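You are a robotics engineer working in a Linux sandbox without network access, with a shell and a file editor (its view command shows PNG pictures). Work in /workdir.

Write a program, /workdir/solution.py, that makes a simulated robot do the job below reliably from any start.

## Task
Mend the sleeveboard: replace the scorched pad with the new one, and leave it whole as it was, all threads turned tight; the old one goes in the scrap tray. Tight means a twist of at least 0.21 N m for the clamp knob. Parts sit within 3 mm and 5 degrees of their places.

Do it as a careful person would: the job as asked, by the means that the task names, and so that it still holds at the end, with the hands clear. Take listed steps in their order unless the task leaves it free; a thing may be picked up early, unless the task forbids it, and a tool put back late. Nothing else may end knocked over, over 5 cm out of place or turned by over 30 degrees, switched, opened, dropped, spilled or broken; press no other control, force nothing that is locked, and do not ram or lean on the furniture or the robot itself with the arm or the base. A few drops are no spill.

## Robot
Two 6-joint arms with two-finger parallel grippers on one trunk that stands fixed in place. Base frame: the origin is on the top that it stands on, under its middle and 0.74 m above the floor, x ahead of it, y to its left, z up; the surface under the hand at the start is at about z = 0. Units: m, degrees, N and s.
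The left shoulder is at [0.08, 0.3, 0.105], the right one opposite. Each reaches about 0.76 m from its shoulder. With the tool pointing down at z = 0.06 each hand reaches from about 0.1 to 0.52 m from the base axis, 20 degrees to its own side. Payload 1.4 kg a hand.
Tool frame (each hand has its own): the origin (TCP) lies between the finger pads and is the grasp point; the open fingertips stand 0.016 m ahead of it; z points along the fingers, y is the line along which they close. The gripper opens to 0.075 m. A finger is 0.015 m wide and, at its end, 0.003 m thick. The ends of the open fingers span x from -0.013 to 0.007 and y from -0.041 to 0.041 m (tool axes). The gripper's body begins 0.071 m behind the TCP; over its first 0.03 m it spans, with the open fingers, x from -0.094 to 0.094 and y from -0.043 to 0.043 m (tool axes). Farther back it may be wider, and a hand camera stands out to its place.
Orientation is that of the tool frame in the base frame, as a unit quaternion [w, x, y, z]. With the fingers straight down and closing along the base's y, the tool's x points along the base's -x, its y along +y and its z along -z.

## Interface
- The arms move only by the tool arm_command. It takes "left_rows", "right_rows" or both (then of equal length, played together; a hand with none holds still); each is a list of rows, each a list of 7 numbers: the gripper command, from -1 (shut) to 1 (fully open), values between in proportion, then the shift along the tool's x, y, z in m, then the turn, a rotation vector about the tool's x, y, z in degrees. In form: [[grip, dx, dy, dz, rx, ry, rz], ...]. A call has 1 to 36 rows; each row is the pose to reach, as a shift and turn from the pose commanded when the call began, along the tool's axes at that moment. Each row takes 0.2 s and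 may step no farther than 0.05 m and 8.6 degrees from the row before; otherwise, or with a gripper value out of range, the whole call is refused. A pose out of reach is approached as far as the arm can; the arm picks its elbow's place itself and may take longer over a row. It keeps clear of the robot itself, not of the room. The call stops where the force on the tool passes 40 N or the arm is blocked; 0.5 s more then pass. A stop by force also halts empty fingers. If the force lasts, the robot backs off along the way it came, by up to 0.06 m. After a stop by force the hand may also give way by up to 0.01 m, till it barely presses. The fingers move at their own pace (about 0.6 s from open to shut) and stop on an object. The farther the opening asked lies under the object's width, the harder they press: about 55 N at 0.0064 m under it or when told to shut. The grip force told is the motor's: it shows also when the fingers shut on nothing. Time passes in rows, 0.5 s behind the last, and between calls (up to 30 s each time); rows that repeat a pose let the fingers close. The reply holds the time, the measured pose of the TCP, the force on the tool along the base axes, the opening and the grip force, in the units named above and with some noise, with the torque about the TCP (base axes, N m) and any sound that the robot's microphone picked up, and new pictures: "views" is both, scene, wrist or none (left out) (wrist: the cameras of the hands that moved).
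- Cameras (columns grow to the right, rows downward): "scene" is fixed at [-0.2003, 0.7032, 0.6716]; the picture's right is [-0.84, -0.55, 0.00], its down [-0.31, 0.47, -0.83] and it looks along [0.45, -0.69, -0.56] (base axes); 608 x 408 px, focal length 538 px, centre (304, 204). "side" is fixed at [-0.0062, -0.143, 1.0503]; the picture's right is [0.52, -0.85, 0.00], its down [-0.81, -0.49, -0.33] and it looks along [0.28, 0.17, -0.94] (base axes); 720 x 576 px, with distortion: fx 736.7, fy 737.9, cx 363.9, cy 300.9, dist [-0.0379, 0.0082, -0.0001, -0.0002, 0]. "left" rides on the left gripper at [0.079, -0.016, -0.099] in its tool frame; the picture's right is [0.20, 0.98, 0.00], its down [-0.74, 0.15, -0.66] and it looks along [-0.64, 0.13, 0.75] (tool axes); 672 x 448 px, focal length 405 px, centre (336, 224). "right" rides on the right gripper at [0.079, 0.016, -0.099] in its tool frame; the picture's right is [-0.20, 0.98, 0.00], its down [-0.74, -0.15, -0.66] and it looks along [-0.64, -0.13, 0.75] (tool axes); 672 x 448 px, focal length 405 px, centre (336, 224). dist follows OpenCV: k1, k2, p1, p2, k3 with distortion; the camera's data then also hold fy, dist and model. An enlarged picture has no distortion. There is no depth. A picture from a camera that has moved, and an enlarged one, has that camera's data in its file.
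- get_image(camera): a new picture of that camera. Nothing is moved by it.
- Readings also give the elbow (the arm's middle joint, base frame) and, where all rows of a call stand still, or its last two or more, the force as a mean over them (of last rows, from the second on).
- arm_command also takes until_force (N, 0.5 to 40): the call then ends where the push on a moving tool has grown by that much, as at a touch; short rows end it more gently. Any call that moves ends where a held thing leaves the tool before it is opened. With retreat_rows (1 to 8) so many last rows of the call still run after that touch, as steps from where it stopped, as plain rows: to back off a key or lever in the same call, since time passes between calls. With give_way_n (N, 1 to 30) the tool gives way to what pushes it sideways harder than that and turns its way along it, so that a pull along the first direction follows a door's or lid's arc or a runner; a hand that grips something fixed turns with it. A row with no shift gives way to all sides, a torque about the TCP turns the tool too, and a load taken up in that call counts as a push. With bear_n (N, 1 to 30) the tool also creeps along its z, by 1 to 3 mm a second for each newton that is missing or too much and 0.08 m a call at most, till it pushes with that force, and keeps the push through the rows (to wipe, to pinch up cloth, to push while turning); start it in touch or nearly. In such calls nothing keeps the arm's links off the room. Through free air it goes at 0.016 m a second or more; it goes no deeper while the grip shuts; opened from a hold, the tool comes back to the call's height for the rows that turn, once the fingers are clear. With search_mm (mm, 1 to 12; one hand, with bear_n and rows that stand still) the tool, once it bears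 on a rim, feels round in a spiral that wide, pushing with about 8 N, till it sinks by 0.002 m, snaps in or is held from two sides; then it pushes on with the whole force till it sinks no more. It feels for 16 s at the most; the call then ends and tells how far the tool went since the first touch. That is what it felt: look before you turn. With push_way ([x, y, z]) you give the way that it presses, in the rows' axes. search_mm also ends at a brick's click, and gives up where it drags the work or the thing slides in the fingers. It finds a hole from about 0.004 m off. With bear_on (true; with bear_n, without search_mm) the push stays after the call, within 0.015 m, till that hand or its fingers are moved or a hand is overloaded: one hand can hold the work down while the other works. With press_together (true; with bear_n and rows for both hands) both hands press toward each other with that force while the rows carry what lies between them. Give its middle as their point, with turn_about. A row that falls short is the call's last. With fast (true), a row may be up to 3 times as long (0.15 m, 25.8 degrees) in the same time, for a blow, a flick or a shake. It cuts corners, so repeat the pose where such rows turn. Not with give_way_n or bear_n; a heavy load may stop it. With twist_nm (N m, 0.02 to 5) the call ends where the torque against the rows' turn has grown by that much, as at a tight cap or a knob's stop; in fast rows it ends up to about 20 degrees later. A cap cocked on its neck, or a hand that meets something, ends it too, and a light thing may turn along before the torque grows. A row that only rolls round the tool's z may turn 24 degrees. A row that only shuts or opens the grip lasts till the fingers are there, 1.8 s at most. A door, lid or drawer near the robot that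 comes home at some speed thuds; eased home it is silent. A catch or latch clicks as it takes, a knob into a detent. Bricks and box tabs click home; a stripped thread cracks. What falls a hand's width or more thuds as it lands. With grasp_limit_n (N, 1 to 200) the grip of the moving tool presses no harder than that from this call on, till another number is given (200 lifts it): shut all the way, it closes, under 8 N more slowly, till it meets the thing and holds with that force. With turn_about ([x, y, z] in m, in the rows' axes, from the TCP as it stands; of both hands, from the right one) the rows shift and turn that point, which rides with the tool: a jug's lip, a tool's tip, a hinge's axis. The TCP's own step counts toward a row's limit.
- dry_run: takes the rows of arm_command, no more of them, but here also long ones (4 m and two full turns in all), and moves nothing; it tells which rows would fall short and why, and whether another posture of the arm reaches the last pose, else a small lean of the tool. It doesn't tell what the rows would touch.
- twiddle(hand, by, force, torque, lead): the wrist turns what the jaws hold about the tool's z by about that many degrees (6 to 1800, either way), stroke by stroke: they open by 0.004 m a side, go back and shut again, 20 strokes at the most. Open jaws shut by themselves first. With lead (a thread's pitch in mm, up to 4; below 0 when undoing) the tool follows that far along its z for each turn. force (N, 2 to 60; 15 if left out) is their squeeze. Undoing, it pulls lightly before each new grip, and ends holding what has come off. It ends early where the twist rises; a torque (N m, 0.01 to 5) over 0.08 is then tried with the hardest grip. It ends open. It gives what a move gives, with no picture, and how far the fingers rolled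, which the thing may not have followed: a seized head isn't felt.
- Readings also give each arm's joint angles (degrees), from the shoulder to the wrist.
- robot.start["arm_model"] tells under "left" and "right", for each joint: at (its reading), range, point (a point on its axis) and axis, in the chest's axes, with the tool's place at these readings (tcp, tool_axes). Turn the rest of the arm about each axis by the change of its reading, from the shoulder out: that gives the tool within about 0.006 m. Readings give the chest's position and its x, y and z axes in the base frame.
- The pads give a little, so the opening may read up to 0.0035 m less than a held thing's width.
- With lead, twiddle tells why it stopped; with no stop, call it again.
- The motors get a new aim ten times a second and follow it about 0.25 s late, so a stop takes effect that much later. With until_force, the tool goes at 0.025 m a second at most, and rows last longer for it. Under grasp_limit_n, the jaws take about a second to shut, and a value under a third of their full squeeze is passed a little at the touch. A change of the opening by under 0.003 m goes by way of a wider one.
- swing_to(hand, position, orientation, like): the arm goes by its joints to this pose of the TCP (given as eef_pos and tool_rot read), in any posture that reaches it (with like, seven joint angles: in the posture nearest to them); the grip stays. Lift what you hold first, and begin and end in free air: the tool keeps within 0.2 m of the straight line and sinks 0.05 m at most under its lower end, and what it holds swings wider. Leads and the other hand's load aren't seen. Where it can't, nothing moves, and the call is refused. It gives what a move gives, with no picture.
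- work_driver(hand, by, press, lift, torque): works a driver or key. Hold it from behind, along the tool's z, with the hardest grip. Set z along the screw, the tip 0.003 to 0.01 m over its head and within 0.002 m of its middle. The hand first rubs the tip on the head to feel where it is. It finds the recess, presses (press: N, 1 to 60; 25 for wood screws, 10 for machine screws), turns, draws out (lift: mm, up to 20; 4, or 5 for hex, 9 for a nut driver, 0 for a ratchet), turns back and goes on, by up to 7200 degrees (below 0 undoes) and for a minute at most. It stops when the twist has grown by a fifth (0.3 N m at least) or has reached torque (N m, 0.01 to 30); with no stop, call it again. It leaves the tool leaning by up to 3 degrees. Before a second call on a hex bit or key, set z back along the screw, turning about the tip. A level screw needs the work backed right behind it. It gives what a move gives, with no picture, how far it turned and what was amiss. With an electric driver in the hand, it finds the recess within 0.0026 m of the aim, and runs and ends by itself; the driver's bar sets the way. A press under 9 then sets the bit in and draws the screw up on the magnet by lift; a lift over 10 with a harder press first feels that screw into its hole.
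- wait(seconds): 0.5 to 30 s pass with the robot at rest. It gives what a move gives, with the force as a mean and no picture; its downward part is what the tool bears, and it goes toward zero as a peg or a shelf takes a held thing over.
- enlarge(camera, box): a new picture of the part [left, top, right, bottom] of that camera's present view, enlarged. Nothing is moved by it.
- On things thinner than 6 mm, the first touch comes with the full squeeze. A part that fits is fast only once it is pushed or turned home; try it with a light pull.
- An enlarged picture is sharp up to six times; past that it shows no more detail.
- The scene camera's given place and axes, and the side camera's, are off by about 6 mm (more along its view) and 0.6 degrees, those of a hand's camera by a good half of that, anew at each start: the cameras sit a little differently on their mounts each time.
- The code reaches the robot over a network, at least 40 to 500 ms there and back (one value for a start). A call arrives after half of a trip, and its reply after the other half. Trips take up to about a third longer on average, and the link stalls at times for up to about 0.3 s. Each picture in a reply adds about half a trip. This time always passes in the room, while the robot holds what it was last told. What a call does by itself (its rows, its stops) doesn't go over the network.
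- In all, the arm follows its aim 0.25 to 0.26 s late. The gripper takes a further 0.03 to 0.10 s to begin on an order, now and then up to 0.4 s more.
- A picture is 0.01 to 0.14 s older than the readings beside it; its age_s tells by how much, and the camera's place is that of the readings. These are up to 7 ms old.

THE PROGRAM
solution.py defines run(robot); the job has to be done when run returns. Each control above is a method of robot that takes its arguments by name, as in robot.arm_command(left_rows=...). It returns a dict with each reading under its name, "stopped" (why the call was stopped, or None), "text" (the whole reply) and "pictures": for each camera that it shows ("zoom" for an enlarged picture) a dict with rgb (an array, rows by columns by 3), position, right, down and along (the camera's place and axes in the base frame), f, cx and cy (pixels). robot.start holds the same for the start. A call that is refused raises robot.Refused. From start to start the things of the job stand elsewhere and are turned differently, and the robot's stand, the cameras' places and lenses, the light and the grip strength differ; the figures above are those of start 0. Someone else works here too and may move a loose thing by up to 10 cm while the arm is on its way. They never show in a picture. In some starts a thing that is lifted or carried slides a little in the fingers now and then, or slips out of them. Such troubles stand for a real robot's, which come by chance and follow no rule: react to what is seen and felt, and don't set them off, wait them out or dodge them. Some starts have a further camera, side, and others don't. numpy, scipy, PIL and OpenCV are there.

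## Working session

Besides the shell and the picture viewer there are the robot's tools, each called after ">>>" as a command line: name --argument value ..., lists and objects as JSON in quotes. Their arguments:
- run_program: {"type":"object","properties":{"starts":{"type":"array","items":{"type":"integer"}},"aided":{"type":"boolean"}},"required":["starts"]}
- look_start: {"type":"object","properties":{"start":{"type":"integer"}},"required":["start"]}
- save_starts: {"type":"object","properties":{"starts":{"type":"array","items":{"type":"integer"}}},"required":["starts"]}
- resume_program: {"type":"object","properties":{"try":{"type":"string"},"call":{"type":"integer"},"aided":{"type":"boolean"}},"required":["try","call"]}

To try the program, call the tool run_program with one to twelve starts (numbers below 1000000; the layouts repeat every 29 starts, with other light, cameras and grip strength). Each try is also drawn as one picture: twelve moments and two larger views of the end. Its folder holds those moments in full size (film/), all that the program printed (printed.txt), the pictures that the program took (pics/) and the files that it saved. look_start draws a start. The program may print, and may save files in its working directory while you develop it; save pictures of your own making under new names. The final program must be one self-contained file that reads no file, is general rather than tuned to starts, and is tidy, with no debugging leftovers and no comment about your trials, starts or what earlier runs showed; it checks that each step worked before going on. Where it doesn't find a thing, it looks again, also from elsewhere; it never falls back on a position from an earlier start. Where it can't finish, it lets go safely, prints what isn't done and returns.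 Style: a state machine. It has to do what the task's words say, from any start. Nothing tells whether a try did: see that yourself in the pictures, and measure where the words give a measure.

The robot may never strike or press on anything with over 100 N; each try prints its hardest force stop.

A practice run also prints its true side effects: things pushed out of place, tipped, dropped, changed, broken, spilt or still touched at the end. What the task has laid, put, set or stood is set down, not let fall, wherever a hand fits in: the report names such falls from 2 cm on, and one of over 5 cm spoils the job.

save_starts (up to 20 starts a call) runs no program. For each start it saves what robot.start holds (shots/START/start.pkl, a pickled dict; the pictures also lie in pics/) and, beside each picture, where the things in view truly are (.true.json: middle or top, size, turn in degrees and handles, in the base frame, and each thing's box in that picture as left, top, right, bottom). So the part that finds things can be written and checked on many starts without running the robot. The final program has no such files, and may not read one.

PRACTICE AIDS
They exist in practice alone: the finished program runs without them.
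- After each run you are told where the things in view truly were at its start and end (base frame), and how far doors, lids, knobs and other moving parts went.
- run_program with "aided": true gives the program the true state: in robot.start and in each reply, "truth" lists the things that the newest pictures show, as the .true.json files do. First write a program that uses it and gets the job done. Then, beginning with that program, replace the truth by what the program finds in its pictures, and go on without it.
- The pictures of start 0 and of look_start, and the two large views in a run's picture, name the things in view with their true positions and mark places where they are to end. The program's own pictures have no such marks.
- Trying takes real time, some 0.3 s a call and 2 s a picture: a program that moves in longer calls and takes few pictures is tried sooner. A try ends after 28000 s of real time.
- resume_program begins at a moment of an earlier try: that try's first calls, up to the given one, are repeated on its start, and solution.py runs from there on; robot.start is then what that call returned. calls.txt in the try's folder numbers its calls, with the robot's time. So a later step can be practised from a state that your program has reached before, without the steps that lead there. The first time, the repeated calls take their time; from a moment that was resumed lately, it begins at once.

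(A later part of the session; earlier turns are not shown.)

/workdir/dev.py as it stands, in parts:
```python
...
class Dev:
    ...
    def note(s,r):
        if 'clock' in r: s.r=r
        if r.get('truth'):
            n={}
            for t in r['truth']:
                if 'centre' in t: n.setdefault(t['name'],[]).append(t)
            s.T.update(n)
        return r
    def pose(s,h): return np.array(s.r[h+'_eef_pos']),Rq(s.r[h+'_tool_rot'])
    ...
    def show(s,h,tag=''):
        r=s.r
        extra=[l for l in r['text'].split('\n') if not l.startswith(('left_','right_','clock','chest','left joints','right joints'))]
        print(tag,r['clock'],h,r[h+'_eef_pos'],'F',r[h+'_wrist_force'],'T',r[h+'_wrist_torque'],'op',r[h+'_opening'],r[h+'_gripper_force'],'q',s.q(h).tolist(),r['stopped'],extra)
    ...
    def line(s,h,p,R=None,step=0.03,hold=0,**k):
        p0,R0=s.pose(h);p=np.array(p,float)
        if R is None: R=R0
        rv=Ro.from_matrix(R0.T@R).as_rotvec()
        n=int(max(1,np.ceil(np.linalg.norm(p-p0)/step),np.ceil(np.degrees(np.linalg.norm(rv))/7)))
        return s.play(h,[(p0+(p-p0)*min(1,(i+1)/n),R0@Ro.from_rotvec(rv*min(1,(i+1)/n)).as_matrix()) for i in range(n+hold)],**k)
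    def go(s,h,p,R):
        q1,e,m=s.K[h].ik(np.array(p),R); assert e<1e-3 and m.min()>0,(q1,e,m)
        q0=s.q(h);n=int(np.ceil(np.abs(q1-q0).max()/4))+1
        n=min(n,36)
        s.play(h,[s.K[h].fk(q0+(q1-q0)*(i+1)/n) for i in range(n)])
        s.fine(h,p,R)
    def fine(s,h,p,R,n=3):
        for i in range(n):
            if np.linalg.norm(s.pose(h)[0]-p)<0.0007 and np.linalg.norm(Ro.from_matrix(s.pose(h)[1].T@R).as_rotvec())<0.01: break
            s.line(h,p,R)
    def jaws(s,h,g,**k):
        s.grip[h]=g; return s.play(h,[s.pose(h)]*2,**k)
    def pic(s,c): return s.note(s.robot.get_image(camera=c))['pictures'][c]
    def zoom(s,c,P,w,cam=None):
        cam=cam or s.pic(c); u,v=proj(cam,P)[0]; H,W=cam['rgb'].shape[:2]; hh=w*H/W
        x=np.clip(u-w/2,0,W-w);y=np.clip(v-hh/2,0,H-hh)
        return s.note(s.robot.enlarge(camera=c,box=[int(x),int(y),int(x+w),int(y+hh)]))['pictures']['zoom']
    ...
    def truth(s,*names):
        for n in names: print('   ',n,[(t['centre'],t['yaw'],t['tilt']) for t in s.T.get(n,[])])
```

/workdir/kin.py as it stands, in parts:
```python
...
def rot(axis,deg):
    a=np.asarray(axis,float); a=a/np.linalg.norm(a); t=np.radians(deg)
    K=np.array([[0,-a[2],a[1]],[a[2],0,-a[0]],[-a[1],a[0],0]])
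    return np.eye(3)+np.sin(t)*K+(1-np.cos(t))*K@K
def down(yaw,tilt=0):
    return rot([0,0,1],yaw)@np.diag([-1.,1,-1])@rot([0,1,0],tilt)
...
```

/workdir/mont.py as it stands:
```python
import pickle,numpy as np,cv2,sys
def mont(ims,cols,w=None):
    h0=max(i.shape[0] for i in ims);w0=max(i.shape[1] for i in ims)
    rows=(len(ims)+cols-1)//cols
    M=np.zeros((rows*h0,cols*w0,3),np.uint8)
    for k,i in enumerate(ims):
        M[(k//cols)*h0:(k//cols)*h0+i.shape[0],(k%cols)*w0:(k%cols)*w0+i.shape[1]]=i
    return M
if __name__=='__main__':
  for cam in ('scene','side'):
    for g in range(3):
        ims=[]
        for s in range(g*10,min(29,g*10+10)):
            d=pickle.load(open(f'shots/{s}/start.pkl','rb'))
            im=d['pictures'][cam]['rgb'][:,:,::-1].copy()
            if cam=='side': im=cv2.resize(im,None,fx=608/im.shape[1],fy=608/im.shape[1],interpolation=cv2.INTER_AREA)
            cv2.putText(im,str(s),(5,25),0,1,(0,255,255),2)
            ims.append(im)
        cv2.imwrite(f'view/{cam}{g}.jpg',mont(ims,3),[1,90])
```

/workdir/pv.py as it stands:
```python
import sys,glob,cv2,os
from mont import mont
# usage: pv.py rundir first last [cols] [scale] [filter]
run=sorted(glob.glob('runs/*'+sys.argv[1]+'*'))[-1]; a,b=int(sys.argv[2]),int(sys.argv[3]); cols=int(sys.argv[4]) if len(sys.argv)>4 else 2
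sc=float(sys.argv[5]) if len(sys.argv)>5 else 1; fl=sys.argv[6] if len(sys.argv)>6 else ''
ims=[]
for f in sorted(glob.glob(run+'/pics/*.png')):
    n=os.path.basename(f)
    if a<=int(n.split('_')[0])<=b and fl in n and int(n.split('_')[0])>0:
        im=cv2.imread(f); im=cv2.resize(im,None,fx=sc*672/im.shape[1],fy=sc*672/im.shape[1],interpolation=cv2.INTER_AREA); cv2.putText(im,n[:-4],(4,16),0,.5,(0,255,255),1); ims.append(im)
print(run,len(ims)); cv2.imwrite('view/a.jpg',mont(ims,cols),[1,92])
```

>>> resume_program --try "005_start2" --call 55 --aided true

```text
start 2: the program ran to its end; ended at 179 s after 56 calls; force stops 0; side effects: none; picture: runs/006_start2/film.png
truly, at the start (base frame, m): sleeveboard frame middle [0.17, 0.008, 0.06], turned -115.0 degrees; new pad middle [0.316, 0.298, 0.008], turned 17.0 degrees; clamp plate middle [0.128, -0.082, 0.107], turned -115.0 degrees; clamp knob middle [0.14, -0.055, 0.122], turned -115.0 degrees; clamp knob middle [0.115, -0.11, 0.122], turned -115.0 degrees; scorched pad middle [0.169, 0.006, 0.093], turned -115.0 degrees; scrap tray top [0.403, 0.009, 0.004], turned -78.0 degrees; insulating board middle [0.414, -0.434, 0.014], turned -90.0 degrees; mica sheet middle [0.336, -0.443, 0.014], turned -90.0 degrees; plate rest middle [0.373, -0.461, 0.006], turned -90.0 degrees; heating element middle [0.492, -0.443, 0.045], turned -90.0 degrees; pressure plate middle [0.258, -0.434, 0.021], turned -90.0 degrees; sleeveboard leaflet middle [0.633, 0.129, 0.133], turned -89.0 degrees; scrap tray middle [0.403, 0.009, 0.013], turned -78.0 degrees; brass thumb nut middle [0.4, -0.61, 0.017], turned -90.0 degrees; ceramic sleeve middle [0.456, -0.61, 0.03], turned -90.0 degrees
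truly, at the end (base frame, m): sleeveboard frame middle [0.17, 0.008, 0.06], turned -115.0 degrees; new pad middle [0.316, 0.298, 0.008], turned 17.0 degrees; clamp plate middle [0.128, -0.083, 0.107], turned -115.0 degrees; clamp knob middle [0.141, -0.055, 0.122], turned -115.0 degrees; clamp knob middle [0.116, -0.11, 0.128], turned 138.0 degrees; scorched pad middle [0.169, 0.006, 0.093], turned -115.0 degrees; scrap tray top [0.403, 0.009, 0.004], turned -78.0 degrees; sleeveboard leaflet middle [0.633, 0.129, 0.133], turned -89.0 degrees; scrap tray middle [0.403, 0.009, 0.013], turned -78.0 degrees; pressure plate middle [0.258, -0.434, 0.021], turned -90.0 degrees; mica sheet middle [0.336, -0.443, 0.014], turned -90.0 degrees
83, 0.1322] F [0.9, 2.2, 0.6] T [0.16, -0.02, 0.09] op 0.0299 20.9 q [60.3, -12.6, 114.0, 78.8, 90.9, 69.7] None []
turned 150.7 right [0.112, -0.1011, 0.1371] F [-4.1, 2.8, 4.9] T [0.13, -0.13, -0.1] op 0.0299 21.5 q [86.6, -13.4, 113.5, 79.8, 88.9, -77.6] None []
    clamp knob [([0.141, -0.055, 0.122], -115.0, 0), ([0.115, -0.11, 0.128], 151.0, 0)]
    sleeveboard frame [([0.17, 0.008, 0.06], -115.0, 0)]
pull 152.0 right [0.1116, -0.1017, 0.1371] F [-0.9, -0.2, 0.0] T [0.14, 0.03, -0.08] op 0.0299 21.1 q [86.6, -13.4, 113.4, 80.0, 88.9, -77.6] None []
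    clamp knob [([0.141, -0.055, 0.122], -115.0, 0), ([0.115, -0.11, 0.128], 151.0, 0)]
back 157.1 right [0.1247, -0.1046, 0.1323] F [1.1, 1.2, 0.9] T [0.07, 0.03, 0.04] op 0.0445 0.0 q [60.7, -12.5, 113.9, 78.0, 90.7, 70.0] None []
83.9037082195282
shut 159.0 right [0.1244, -0.1086, 0.1319] F [0.7, 1.7, 1.5] T [0.01, 0.01, 0.06] op 0.0294 22.3 q [60.4, -12.6, 114.0, 78.9, 90.9, 70.1] None []
turned 161.4 right [0.1132, -0.1012, 0.1374] F [-1.1, 2.8, 3.7] T [0.0, -0.07, -0.09] op 0.0293 20.9 q [86.7, -13.5, 113.6, 79.8, 89.5, -77.6] None []
    clamp knob [([0.141, -0.055, 0.122], -115.0, 0), ([0.116, -0.11, 0.129], -37.0, 1)]
    sleeveboard frame [([0.17, 0.008, 0.06], -115.0, 0)]
pull 162.7 right [0.1137, -0.1017, 0.1375] F [-1.3, 0.0, 0.3] T [0.01, -0.05, -0.03] op 0.0293 21.2 q [86.5, -13.5, 113.5, 79.9, 89.5, -77.9] None []
    clamp knob [([0.141, -0.055, 0.122], -115.0, 0), ([0.116, -0.11, 0.129], -37.0, 1)]
back 167.8 right [0.1251, -0.1047, 0.1331] F [1.0, 1.2, 1.6] T [0.0, -0.03, 0.05] op 0.0452 0.1 q [60.4, -12.7, 113.9, 78.0, 90.5, 69.8] None []
93.28271555900574
shut 169.8 right [0.1243, -0.1085, 0.133] F [1.0, 1.2, 3.1] T [-0.05, 0.04, 0.03] op 0.0292 21.8 q [60.3, -12.8, 114.0, 78.9, 90.9, 70.2] None []
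turned 172.3 right [0.1131, -0.101, 0.138] F [-0.6, 2.2, 5.0] T [0.04, -0.08, -0.1] op 0.0292 22.6 q [86.9, -13.8, 113.6, 79.6, 89.7, -77.4] None []
    clamp knob [([0.141, -0.055, 0.122], -115.0, 0), ([0.116, -0.11, 0.129], 138.0, 4)]
    sleeveboard frame [([0.17, 0.008, 0.06], -115.0, 0)]
pull 173.6 right [0.1135, -0.1015, 0.1381] F [-1.8, -0.2, 0.4] T [0.03, -0.02, -0.08] op 0.0292 22.1 q [86.8, -13.8, 113.6, 79.7, 89.7, -77.6] None []
    clamp knob [([0.141, -0.055, 0.122], -115.0, 0), ([0.116, -0.11, 0.129], 139.0, 4)]
back 178.6 right [0.1258, -0.1052, 0.1329] F [-0.2, 0.6, -0.5] T [0.03, -0.03, 0.02] op 0.0453 0.1 q [60.2, -12.5, 113.8, 78.1, 90.6, 69.5] None []
102.67729496955872
```

```bash
cd /workdir; grep -E "knob|turned" runs/006_start2/printed.txt | cut -c1-130; tail -2 runs/006_start2/calls.txt; python3 pv.py 006_ 1 1000 4 0.6
```

```text
turned 106.9 right [0.1133, -0.1009, 0.1359] F [-2.5, 2.5, 5.7] T [0.18, -0.14, -0.12] op 0.0295 22.4 q [86.9, -13.5, 113.9, 79.3,
    clamp knob [([0.14, -0.055, 0.122], -115.0, 0), ([0.115, -0.11, 0.125], 2.0, 0)]
turned 115.2 right [0.1126, -0.1008, 0.1361] F [-3.1, 1.3, 5.0] T [0.34, -0.18, -0.08] op 0.03 22.4 q [86.4, -13.5, 113.7, 79.5, 8
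    clamp knob [([0.141, -0.055, 0.122], -115.0, 0), ([0.115, -0.11, 0.125], 178.0, 0)]
turned 123.6 right [0.1121, -0.1003, 0.1364] F [-2.3, 3.5, 5.0] T [-0.06, -0.04, -0.09] op 0.0303 22.4 q [87.1, -13.5, 113.8, 79.3
    clamp knob [([0.141, -0.055, 0.122], -115.0, 0), ([0.115, -0.11, 0.126], -8.0, 0)]
turned 131.8 right [0.1123, -0.1003, 0.1362] F [-1.8, 2.6, 5.5] T [-0.01, -0.06, -0.09] op 0.0304 22.1 q [86.9, -13.6, 113.8, 79.2
    clamp knob [([0.141, -0.055, 0.122], -115.0, 0), ([0.115, -0.11, 0.127], 168.0, 0)]
turned 140.0 right [0.1101, -0.1006, 0.1366] F [-2.1, 2.2, 5.7] T [0.02, -0.09, -0.12] op 0.0288 21.4 q [86.8, -13.5, 113.6, 79.5,
    clamp knob [([0.141, -0.055, 0.122], -115.0, 0), ([0.115, -0.11, 0.127], -21.0, 0)]
    clamp knob [([0.141, -0.055, 0.122], -115.0, 0), ([0.115, -0.11, 0.127], -21.0, 0)]
turned 150.7 right [0.112, -0.1011, 0.1371] F [-4.1, 2.8, 4.9] T [0.13, -0.13, -0.1] op 0.0299 21.5 q [86.6, -13.4, 113.5, 79.8, 8
    clamp knob [([0.141, -0.055, 0.122], -115.0, 0), ([0.115, -0.11, 0.128], 151.0, 0)]
    clamp knob [([0.141, -0.055, 0.122], -115.0, 0), ([0.115, -0.11, 0.128], 151.0, 0)]
turned 161.4 right [0.1132, -0.1012, 0.1374] F [-1.1, 2.8, 3.7] T [0.0, -0.07, -0.09] op 0.0293 20.9 q [86.7, -13.5, 113.6, 79.8, 
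    clamp knob [([0.141, -0.055, 0.122], -115.0, 0), ([0.116, -0.11, 0.129], -37.0, 1)]
    clamp knob [([0.141, -0.055, 0.122], -115.0, 0), ([0.116, -0.11, 0.129], -37.0, 1)]
turned 172.3 right [0.1131, -0.101, 0.138] F [-0.6, 2.2, 5.0] T [0.04, -0.08, -0.1] op 0.0292 22.6 q [86.9, -13.8, 113.6, 79.6, 89
    clamp knob [([0.141, -0.055, 0.122], -115.0, 0), ([0.116, -0.11, 0.129], 138.0, 4)]
    clamp knob [([0.141, -0.055, 0.122], -115.0, 0), ([0.116, -0.11, 0.129], 139.0, 4)]
110 176.2 s arm_command
111 178.6 s arm_command
runs/006_start2 12
```

View /workdir/view/a.jpg

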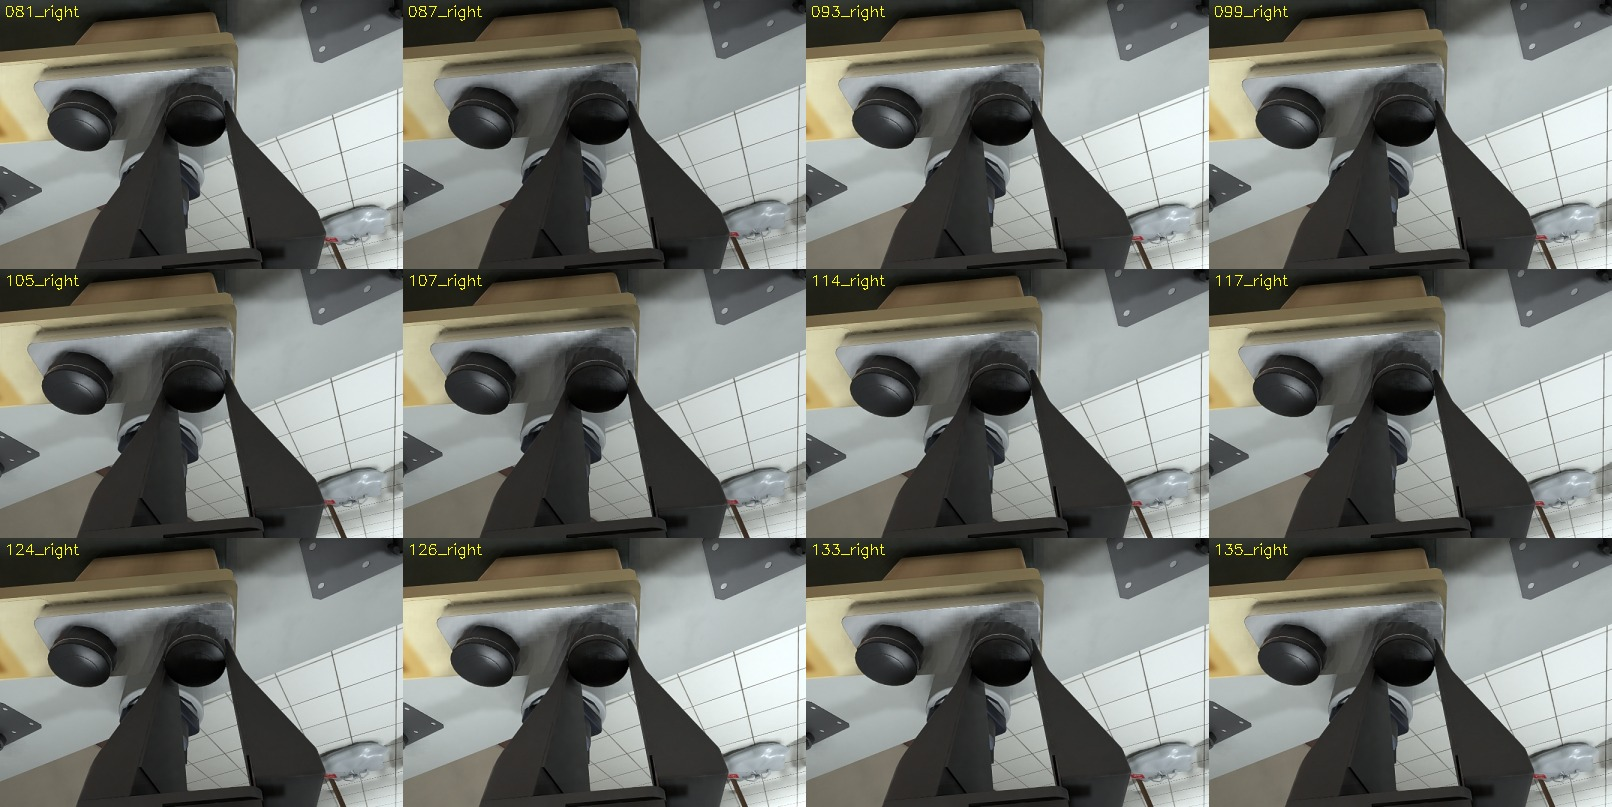

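```bash
cd /workdir
cat > solution.py <<'E'
import sys; sys.path.insert(0,'/workdir')
from dev import *
def run(robot):
    D=Dev(robot);h='right'
    D.grip[h]=0.2
    M=rot([0,0,1],110)[:2,:2]-np.eye(2); e=np.linalg.solve(M,[-.0055,.0053])
    pin=lambda yaw,c: np.r_[np.array(c[:2])+rot([0,0,1],yaw-15)[:2,:2]@e-e,c[2]+0.003*np.clip(yaw-15,0,110)/110]
    def sweep(c,y0,y1,pre=0,post=0,dz=0,**k):
        n=int(np.ceil(abs(y1-y0)/22)); 
        p0,R0=D.pose(h)
        ys=[y0]*pre+[y0+(y1-y0)*(i+1)/n for i in range(n)]+[y1]*post
        rows=[]
        for y in ys:
            d=R0.T@(pin(y,c)-pin(y0,c)+[0,0,dz*(y-y0)/(y1-y0)]); rows.append([float(x) for x in (D.grip[h],*d,0,0,-(y-y0))])
        return D.note(robot.arm_command(**{h+'_rows':rows},**k))
    def stow(xy,yaw,z):
        p,R=D.pose(h); D.line(h,[p[0],p[1],0.158],R,step=0.005);D.show(h,'lift');c=D.pic(h);D.zoom(h,D.pose(h)[0]+[0,0,-.02],224,c)
        D.line(h,[*xy,0.155],down(yaw));D.line(h,[*xy,z+.02],down(yaw));D.fine(h,np.r_[xy,z+.02],down(yaw))
        D.line(h,[*xy,z-.02],down(yaw),until_force=5,step=.005);D.show(h,'down');D.pic(h)
        D.jaws(h,1);D.line(h,[*xy,0.07],down(yaw));c=D.pic(h);D.zoom(h,[*xy,.01],224,c);D.truth('clamp knob','clamp plate')
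        D.line(h,[*xy,0.16],down(yaw))
    D.jaws(h,-1,grasp_limit_n=25)
    stow([0.27,-0.16],20,0.012)
    c=np.array([0.1232+.0254,-0.106+.0544,0.134])
    D.line(h,pin(-10,c)+[0,0,.025],down(-10));D.fine(h,pin(-10,c)+[0,0,.025],down(-10));D.grip[h]=0.2
    D.line(h,pin(-10,c),down(-10));D.fine(h,pin(-10,c),down(-10));D.pic(h)
    for i in range(12):
        D.jaws(h,-1,grasp_limit_n=25)
        sweep(c,-10,165,dz=0.0006)
        D.show(h,'turned')
        D.jaws(h,0.2)
        sweep(c,165,-10,dz=-.0002)
    D.jaws(h,-1,grasp_limit_n=25)
    stow([0.27,-0.23],20,0.012)
    # plate
    c=np.array([0.1232+.0127,-0.106+.0272,0.158])
    D.line(h,pin(65,c),down(65));D.fine(h,pin(65,c),down(65));cam=D.pic(h);D.zoom(h,[*c[:2],.113],300,cam)
    c[2]=0.121;D.grip[h]=0.7;D.line(h,pin(65,c),down(65));D.fine(h,pin(65,c),down(65));D.pic(h)
    D.jaws(h,-1,grasp_limit_n=25);D.show(h,'plate')
    stow([0.33,-0.29],0,0.015)
    # pad
    c=np.array([0.1232+.0127,-0.106+.0272,0.158])
    D.line(h,pin(65,c),down(65));D.fine(h,pin(65,c),down(65));cam=D.pic(h);D.zoom(h,[*c[:2],.113],300,cam)
    c[2]=0.103;D.grip[h]=1;D.line(h,pin(65,c),down(65));D.fine(h,pin(65,c),down(65));D.pic(h)
    D.jaws(h,-1,grasp_limit_n=200);D.show(h,'pad')
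    p,R=D.pose(h)
    for z in (.115,.13,.15,.165):
        D.line(h,[p[0],p[1],z],R,step=0.005);D.show(h,'lift');D.pic(h);D.truth('scorched pad','sleeveboard frame')
    D.zoom('scene',[.15,-.04,.1],200);D.zoom('side',[.15,-.04,.1],240)
E
```

```text
(no output)
```

>>> resume_program --try "006_start2" --call 111 --aided true

```text
start 2: the program ran to its end; ended at 355 s after 133 calls; force stops 0; side effects: sleeve pad old is still touched; picture: runs/007_start2/film.png
truly, at the start (base frame, m): sleeveboard frame middle [0.17, 0.008, 0.06], turned -115.0 degrees; new pad middle [0.316, 0.298, 0.008], turned 17.0 degrees; clamp plate middle [0.128, -0.082, 0.107], turned -115.0 degrees; clamp knob middle [0.14, -0.055, 0.122], turned -115.0 degrees; clamp knob middle [0.115, -0.11, 0.122], turned -115.0 degrees; scorched pad middle [0.169, 0.006, 0.093], turned -115.0 degrees; scrap tray top [0.403, 0.009, 0.004], turned -78.0 degrees; insulating board middle [0.414, -0.434, 0.014], turned -90.0 degrees; mica sheet middle [0.336, -0.443, 0.014], turned -90.0 degrees; plate rest middle [0.373, -0.461, 0.006], turned -90.0 degrees; heating element middle [0.492, -0.443, 0.045], turned -90.0 degrees; pressure plate middle [0.258, -0.434, 0.021], turned -90.0 degrees; sleeveboard leaflet middle [0.633, 0.129, 0.133], turned -89.0 degrees; scrap tray middle [0.403, 0.009, 0.013], turned -78.0 degrees; brass thumb nut middle [0.4, -0.61, 0.017], turned -90.0 degrees; ceramic sleeve middle [0.456, -0.61, 0.03], turned -90.0 degrees
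truly, at the end (base frame, m): sleeveboard frame middle [0.17, 0.008, 0.06], turned -115.0 degrees; new pad middle [0.316, 0.298, 0.008], turned 17.0 degrees; clamp plate middle [0.327, -0.289, 0.006], turned 179.0 degrees; clamp knob middle [0.264, -0.23, 0.009], turned -160.0 degrees; clamp knob middle [0.262, -0.164, 0.009], turned 173.0 degrees; scorched pad middle [0.17, 0.006, 0.159], turned -115.0 degrees; scrap tray top [0.403, 0.009, 0.004], turned -78.0 degrees; sleeveboard leaflet middle [0.633, 0.129, 0.133], turned -89.0 degrees; scrap tray middle [0.403, 0.009, 0.013], turned -78.0 degrees; pressure plate middle [0.258, -0.434, 0.021], turned -90.0 degrees
 the force on the tool changed by as much as was asked; the commanded pose now lies on the row's line, as far along as the tool got ["stopped in row 5 (right hand): the force on the tool changed by as much as was asked; the commanded pose now lies on the row's line, as far along as the tool got"]
    clamp knob [([0.264, -0.23, 0.009], -160.0, 0), ([0.262, -0.164, 0.009], 173.0, 0)]
    clamp plate [([0.128, -0.083, 0.107], -115.0, 0)]
plate 323.8 right [0.1328, -0.0751, 0.1228] F [0.1, -1.0, -0.4] T [0.0, 0.05, 0.0] op 0.0436 22.0 q [70.8, 2.0, 103.2, 75.2, 89.7, 5.6] None []
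lift 326.0 right [0.133, -0.0737, 0.1584] F [0.7, -2.7, -1.9] T [0.05, 0.0, 0.05] op 0.0436 21.7 q [70.9, 2.1, 94.8, 82.7, 89.7, 5.7] None []
down 333.6 right [0.3307, -0.2905, 0.0173] F [-3.4, -0.5, 0.1] T [-0.09, -0.06, -0.07] op 0.0436 22.4 q [1.7, 14.3, 113.6, 52.2, 89.9, 1.8] stopped in row 6 (right hand): the force on the tool changed by as much as was asked; the commanded pose now lies on the row's line, as far along as the tool got ["stopped in row 6 (right hand): the force on the tool changed by as much as was asked; the commanded pose now lies on the row's line, as far along as the tool got"]
    clamp knob [([0.264, -0.23, 0.009], -160.0, 0), ([0.262, -0.164, 0.009], 173.0, 0)]
    clamp plate [([0.327, -0.289, 0.006], 179.0, 0)]
pad 346.9 right [0.1332, -0.0749, 0.1045] F [1.0, 3.2, 1.4] T [-0.18, 0.01, -0.01] op 0.0558 57.9 q [70.6, 2.2, 107.1, 70.9, 89.4, 5.6] None []
lift 348.2 right [0.1329, -0.0763, 0.109] F [-0.1, -1.9, -3.3] T [-0.02, 0.01, -0.02] op 0.0558 57.8 q [70.5, 2.2, 106.2, 72.3, 89.4, 5.6] None []
    scorched pad [([0.169, 0.004, 0.097], -115.0, 0)]
    sleeveboard frame [([0.17, 0.008, 0.06], -115.0, 0)]
lift 350.1 right [0.1329, -0.0765, 0.1282] F [-0.4, -1.7, -3.7] T [-0.02, 0.0, 0.03] op 0.0558 58.0 q [70.5, 2.2, 101.9, 76.8, 89.4, 5.6] None []
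    scorched pad [([0.17, 0.004, 0.116], -115.0, 0)]
    sleeveboard frame [([0.17, 0.008, 0.06], -115.0, 0)]
lift 351.9 right [0.1333, -0.0746, 0.1505] F [1.8, 1.2, -1.6] T [-0.01, 0.01, 0.03] op 0.0558 57.6 q [70.6, 2.1, 96.7, 81.2, 89.4, 5.6] None []
    scorched pad [([0.17, 0.007, 0.14], -115.0, 1)]
    sleeveboard frame [([0.17, 0.008, 0.06], -115.0, 0)]
lift 353.5 right [0.1335, -0.0755, 0.1689] F [-1.0, -4.7, -5.8] T [0.0, 0.08, 0.08] op 0.0558 57.3 q [70.4, 2.2, 92.3, 85.3, 89.5, 5.8] None []
    scorched pad [([0.17, 0.006, 0.159], -115.0, 1)]
    sleeveboard frame [([0.17, 0.008, 0.06], -115.0, 0)]
```

```bash
cd /workdir; python3 pv.py 007_ 1 1000 5 0.55; tail -3 runs/007_start2/calls.txt
```

```text
runs/007_start2 30
242 354.1 s enlarge
243 354.3 s get_image
244 354.6 s enlarge
```

View /workdir/view/a.jpg

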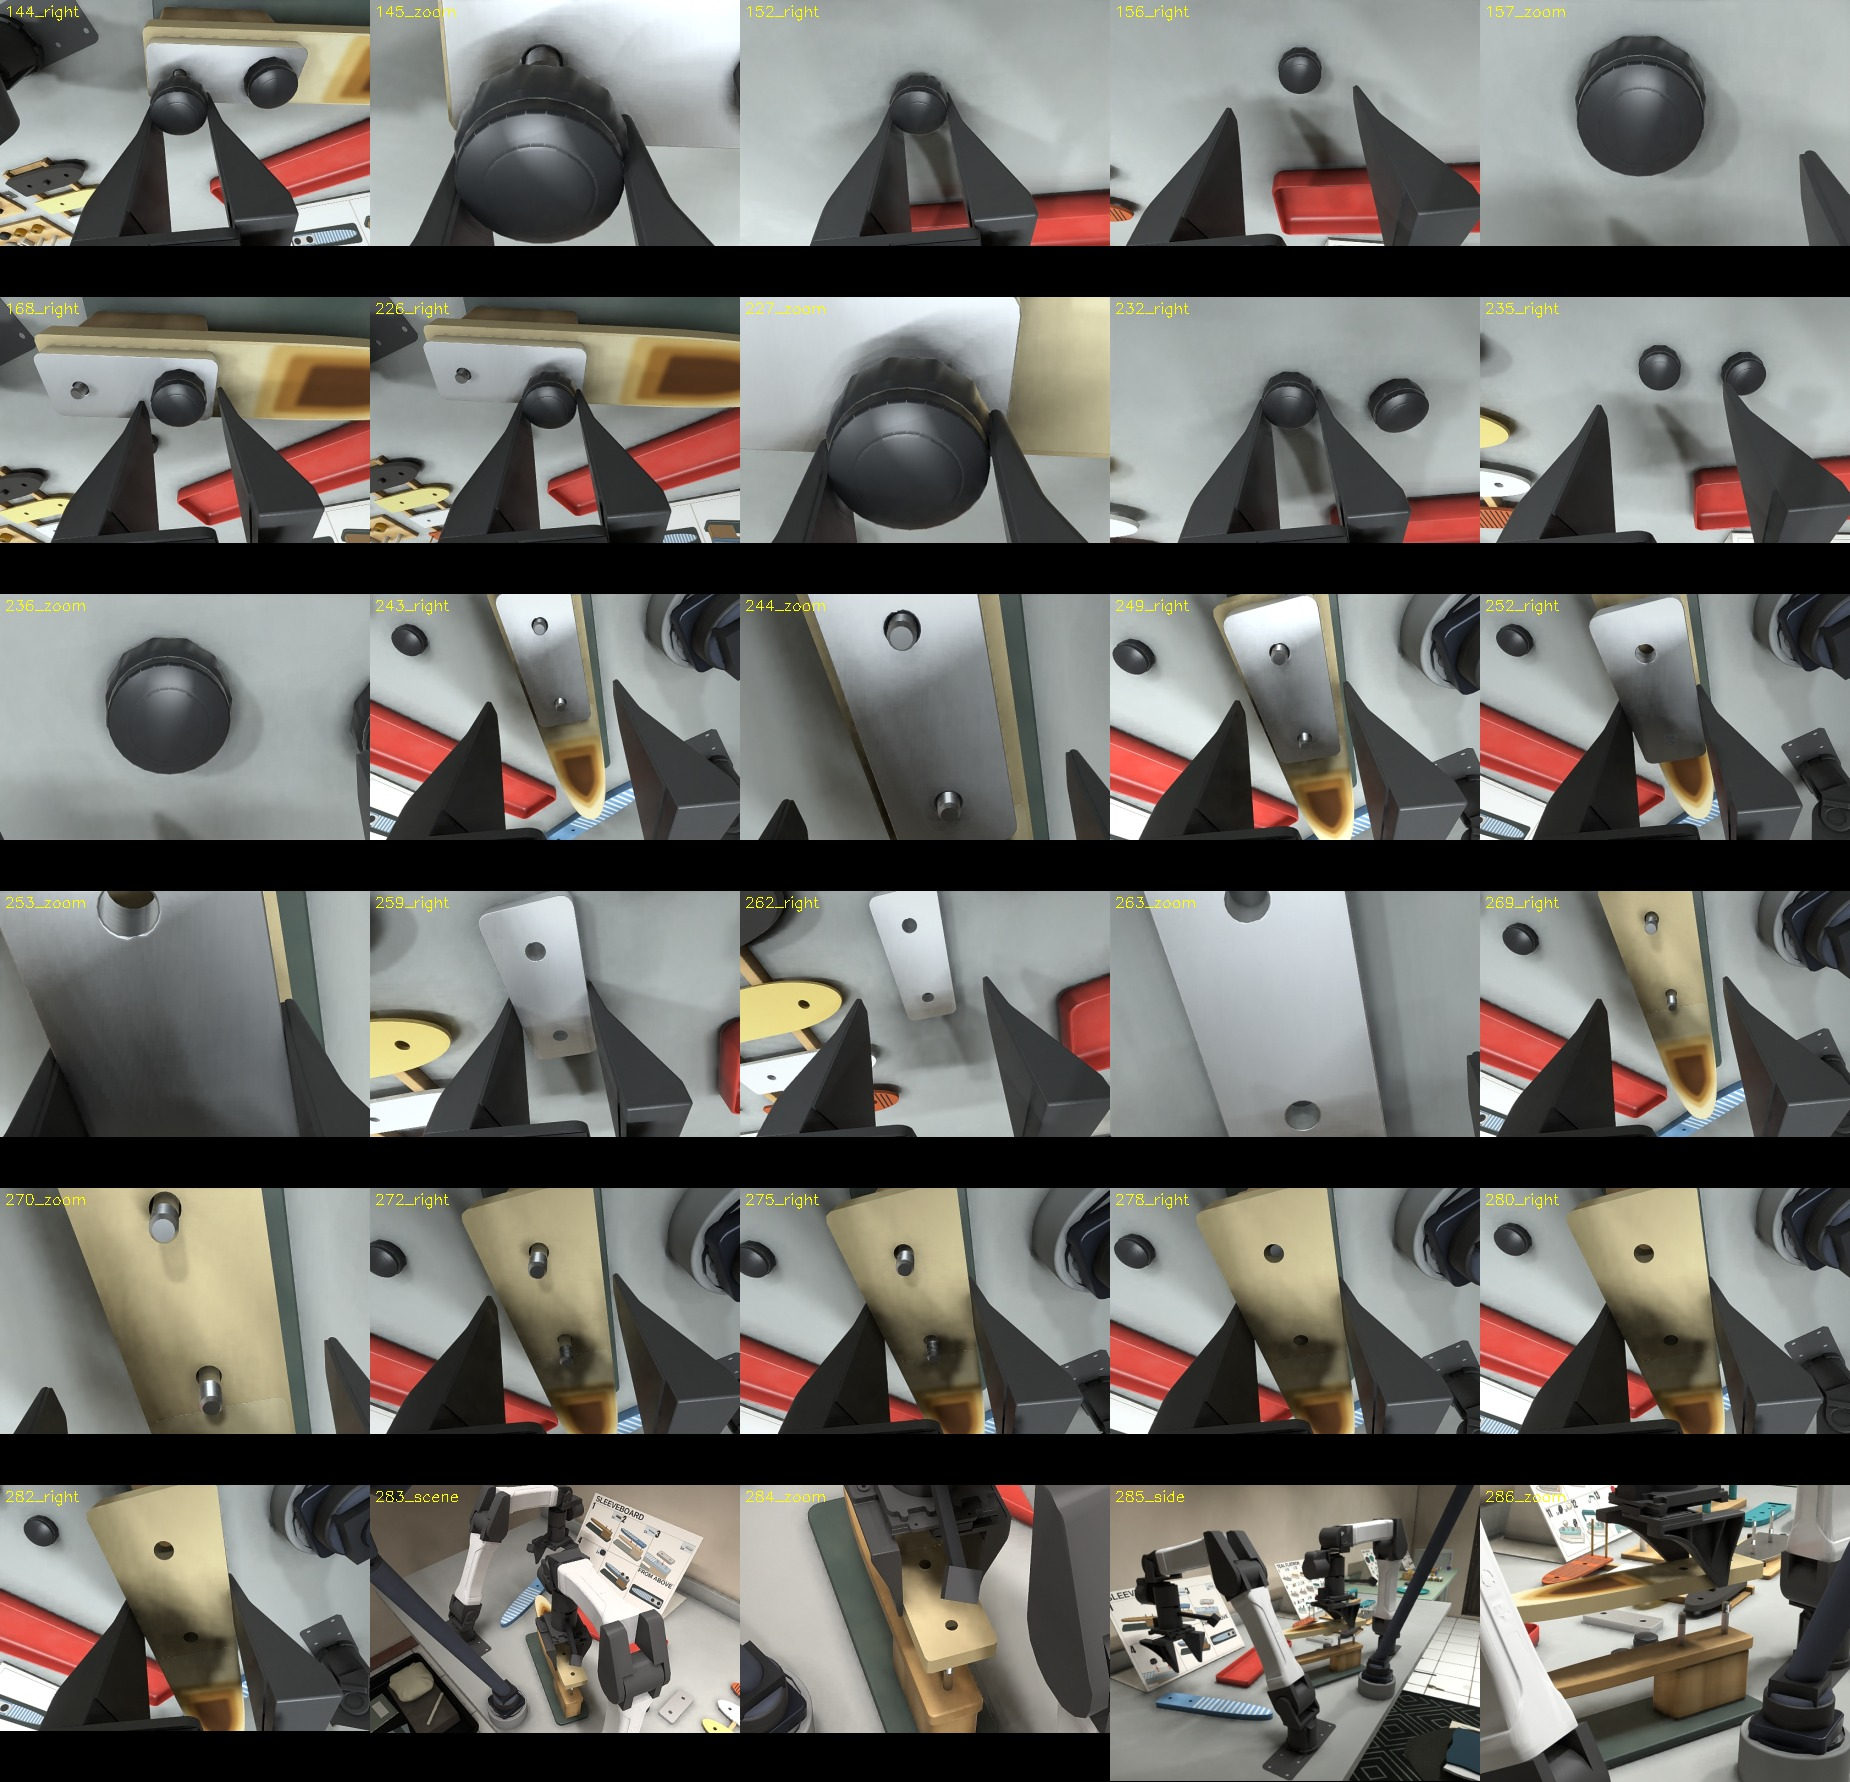

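```bash
cd /workdir
cat > solution.py <<'E'
import sys; sys.path.insert(0,'/workdir')
from dev import *
def run(robot):
    D=Dev(robot);h='right'
    D.grip[h]=-1
    D.line(h,[0.3,-0.12,0.165],down(80));D.line(h,[0.423,-0.086,0.08],down(102));D.show(h);D.pic(h)
    D.line(h,[0.423,-0.086,0.04],down(102));D.fine(h,np.array([0.423,-0.086,0.04]),down(102));D.pic(h)
    D.line(h,[0.423,-0.086,0.0],down(102),until_force=5,step=.005);D.show(h,'down')
    D.jaws(h,1);D.line(h,[0.42,-0.086,0.08],down(102));D.pic(h);D.truth('scorched pad','scrap tray')
    D.line(h,[0.33,-0.12,0.16],down(80))
    c=np.array([0.128,-0.082,0.1])
    for p,yaw,t in [([.12,-.1,.17],65,0),([.13,-.08,.2],65,-20),([.13,-.08,.14],65,0),([.17,-.08,.17],-10,0),([.13,-.08,.17],155,0),([.2,0.03,.2],65,-30)]:
        D.go(h,p,down(yaw,t));cam=D.pic(h);D.zoom(h,c,260,cam)
    D.go(h,[.3,-.3,.16],down(0))
    D.zoom('scene',[.17,.008,.06],300);D.zoom('side',[.17,.008,.06],240);D.zoom('side',c,120)
    h='left'
    n=np.array([.316,.298,.016]);u=np.array([np.cos(np.radians(17)),np.sin(np.radians(17)),0])
    for p,yaw,t in [(n+[0,0,.15],17,0),(n+u*.0975+[0,0,.06],17,0),(n+u*.0975+[0,0,.02],17,0),(n-u*.07+[0,0,.08],17,0),(n+[0.03,0,.25],17,-25),(n+[0,0,.15],107,0)]:
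        D.go(h,p,down(yaw,t));cam=D.pic(h)
    D.go(h,[.3,.2,.17],down(-30))
    for p,yaw,t in [([.19,.05,.17],-115,0),([.15,-.04,.2],-115,-35),([.2,.0,.25],-80,-40)]:
        D.go(h,p,down(yaw,t));cam=D.pic(h);D.zoom(h,c,260,cam)
E
```

```text
(no output)
```

>>> resume_program --try "007_start2" --call 244 --aided true

```text
start 2: the program ran to its end; ended at 472 s after 107 calls; force stops 0; side effects: none; picture: runs/008_start2/film.png
truly, at the start (base frame, m): sleeveboard frame middle [0.17, 0.008, 0.06], turned -115.0 degrees; new pad middle [0.316, 0.298, 0.008], turned 17.0 degrees; clamp plate middle [0.128, -0.082, 0.107], turned -115.0 degrees; clamp knob middle [0.14, -0.055, 0.122], turned -115.0 degrees; clamp knob middle [0.115, -0.11, 0.122], turned -115.0 degrees; scorched pad middle [0.169, 0.006, 0.093], turned -115.0 degrees; scrap tray top [0.403, 0.009, 0.004], turned -78.0 degrees; insulating board middle [0.414, -0.434, 0.014], turned -90.0 degrees; mica sheet middle [0.336, -0.443, 0.014], turned -90.0 degrees; plate rest middle [0.373, -0.461, 0.006], turned -90.0 degrees; heating element middle [0.492, -0.443, 0.045], turned -90.0 degrees; pressure plate middle [0.258, -0.434, 0.021], turned -90.0 degrees; sleeveboard leaflet middle [0.633, 0.129, 0.133], turned -89.0 degrees; scrap tray middle [0.403, 0.009, 0.013], turned -78.0 degrees; brass thumb nut middle [0.4, -0.61, 0.017], turned -90.0 degrees; ceramic sleeve middle [0.456, -0.61, 0.03], turned -90.0 degrees
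truly, at the end (base frame, m): sleeveboard frame middle [0.17, 0.008, 0.06], turned -115.0 degrees; new pad middle [0.316, 0.298, 0.008], turned 17.0 degrees; clamp plate middle [0.327, -0.288, 0.006], turned 180.0 degrees; clamp knob middle [0.262, -0.23, 0.009], turned -162.0 degrees; clamp knob middle [0.264, -0.164, 0.009], turned 170.0 degrees; scorched pad middle [0.402, 0.002, 0.012], turned -78.0 degrees; scrap tray top [0.403, 0.009, 0.004], turned -78.0 degrees; pressure plate middle [0.258, -0.434, 0.021], turned -90.0 degrees; mica sheet middle [0.336, -0.443, 0.014], turned -90.0 degrees; insulating board middle [0.414, -0.434, 0.014], turned -90.0 degrees; plate rest middle [0.373, -0.461, 0.006], turned -90.0 degrees; heating element middle [0.492, -0.443, 0.045], turned -90.0 degrees; scrap tray middle [0.403, 0.009, 0.013], turned -78.0 degrees; brass thumb nut middle [0.4, -0.61, 0.017], turned -90.0 degrees; ceramic sleeve middle [0.456, -0.61, 0.03], turned -90.0 degrees; ceramic sleeve middle [0.456, -0.655, 0.03], turned -90.0 degrees
 356.9 right [0.4201, -0.0869, 0.0807] F [-5.6, -4.3, -3.5] T [-0.06, 0.01, -0.04] op 0.056 57.8 q [36.2, 38.4, 63.3, 78.7, 90.1, -65.8] None []
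down 362.4 right [0.4232, -0.0873, 0.0331] F [3.4, 2.4, -0.8] T [-0.12, 0.01, 0.0] op 0.056 57.3 q [35.8, 39.5, 72.4, 68.4, 89.9, -66.2] stopped in row 3 (right hand): the force on the tool changed by as much as was asked; the commanded pose now lies on the row's line, as far along as the tool got ["stopped in row 3 (right hand): the force on the tool changed by as much as was asked; the commanded pose now lies on the row's line, as far along as the tool got"]
    scorched pad [([0.402, 0.002, 0.012], -78.0, 0)]
    scrap tray [([0.403, 0.009, 0.013], -78.0, 0)]
```

```bash
cd /workdir; python3 pv.py 008_ 1 1000 6 0.46
```

```text
runs/008_start2 34
```

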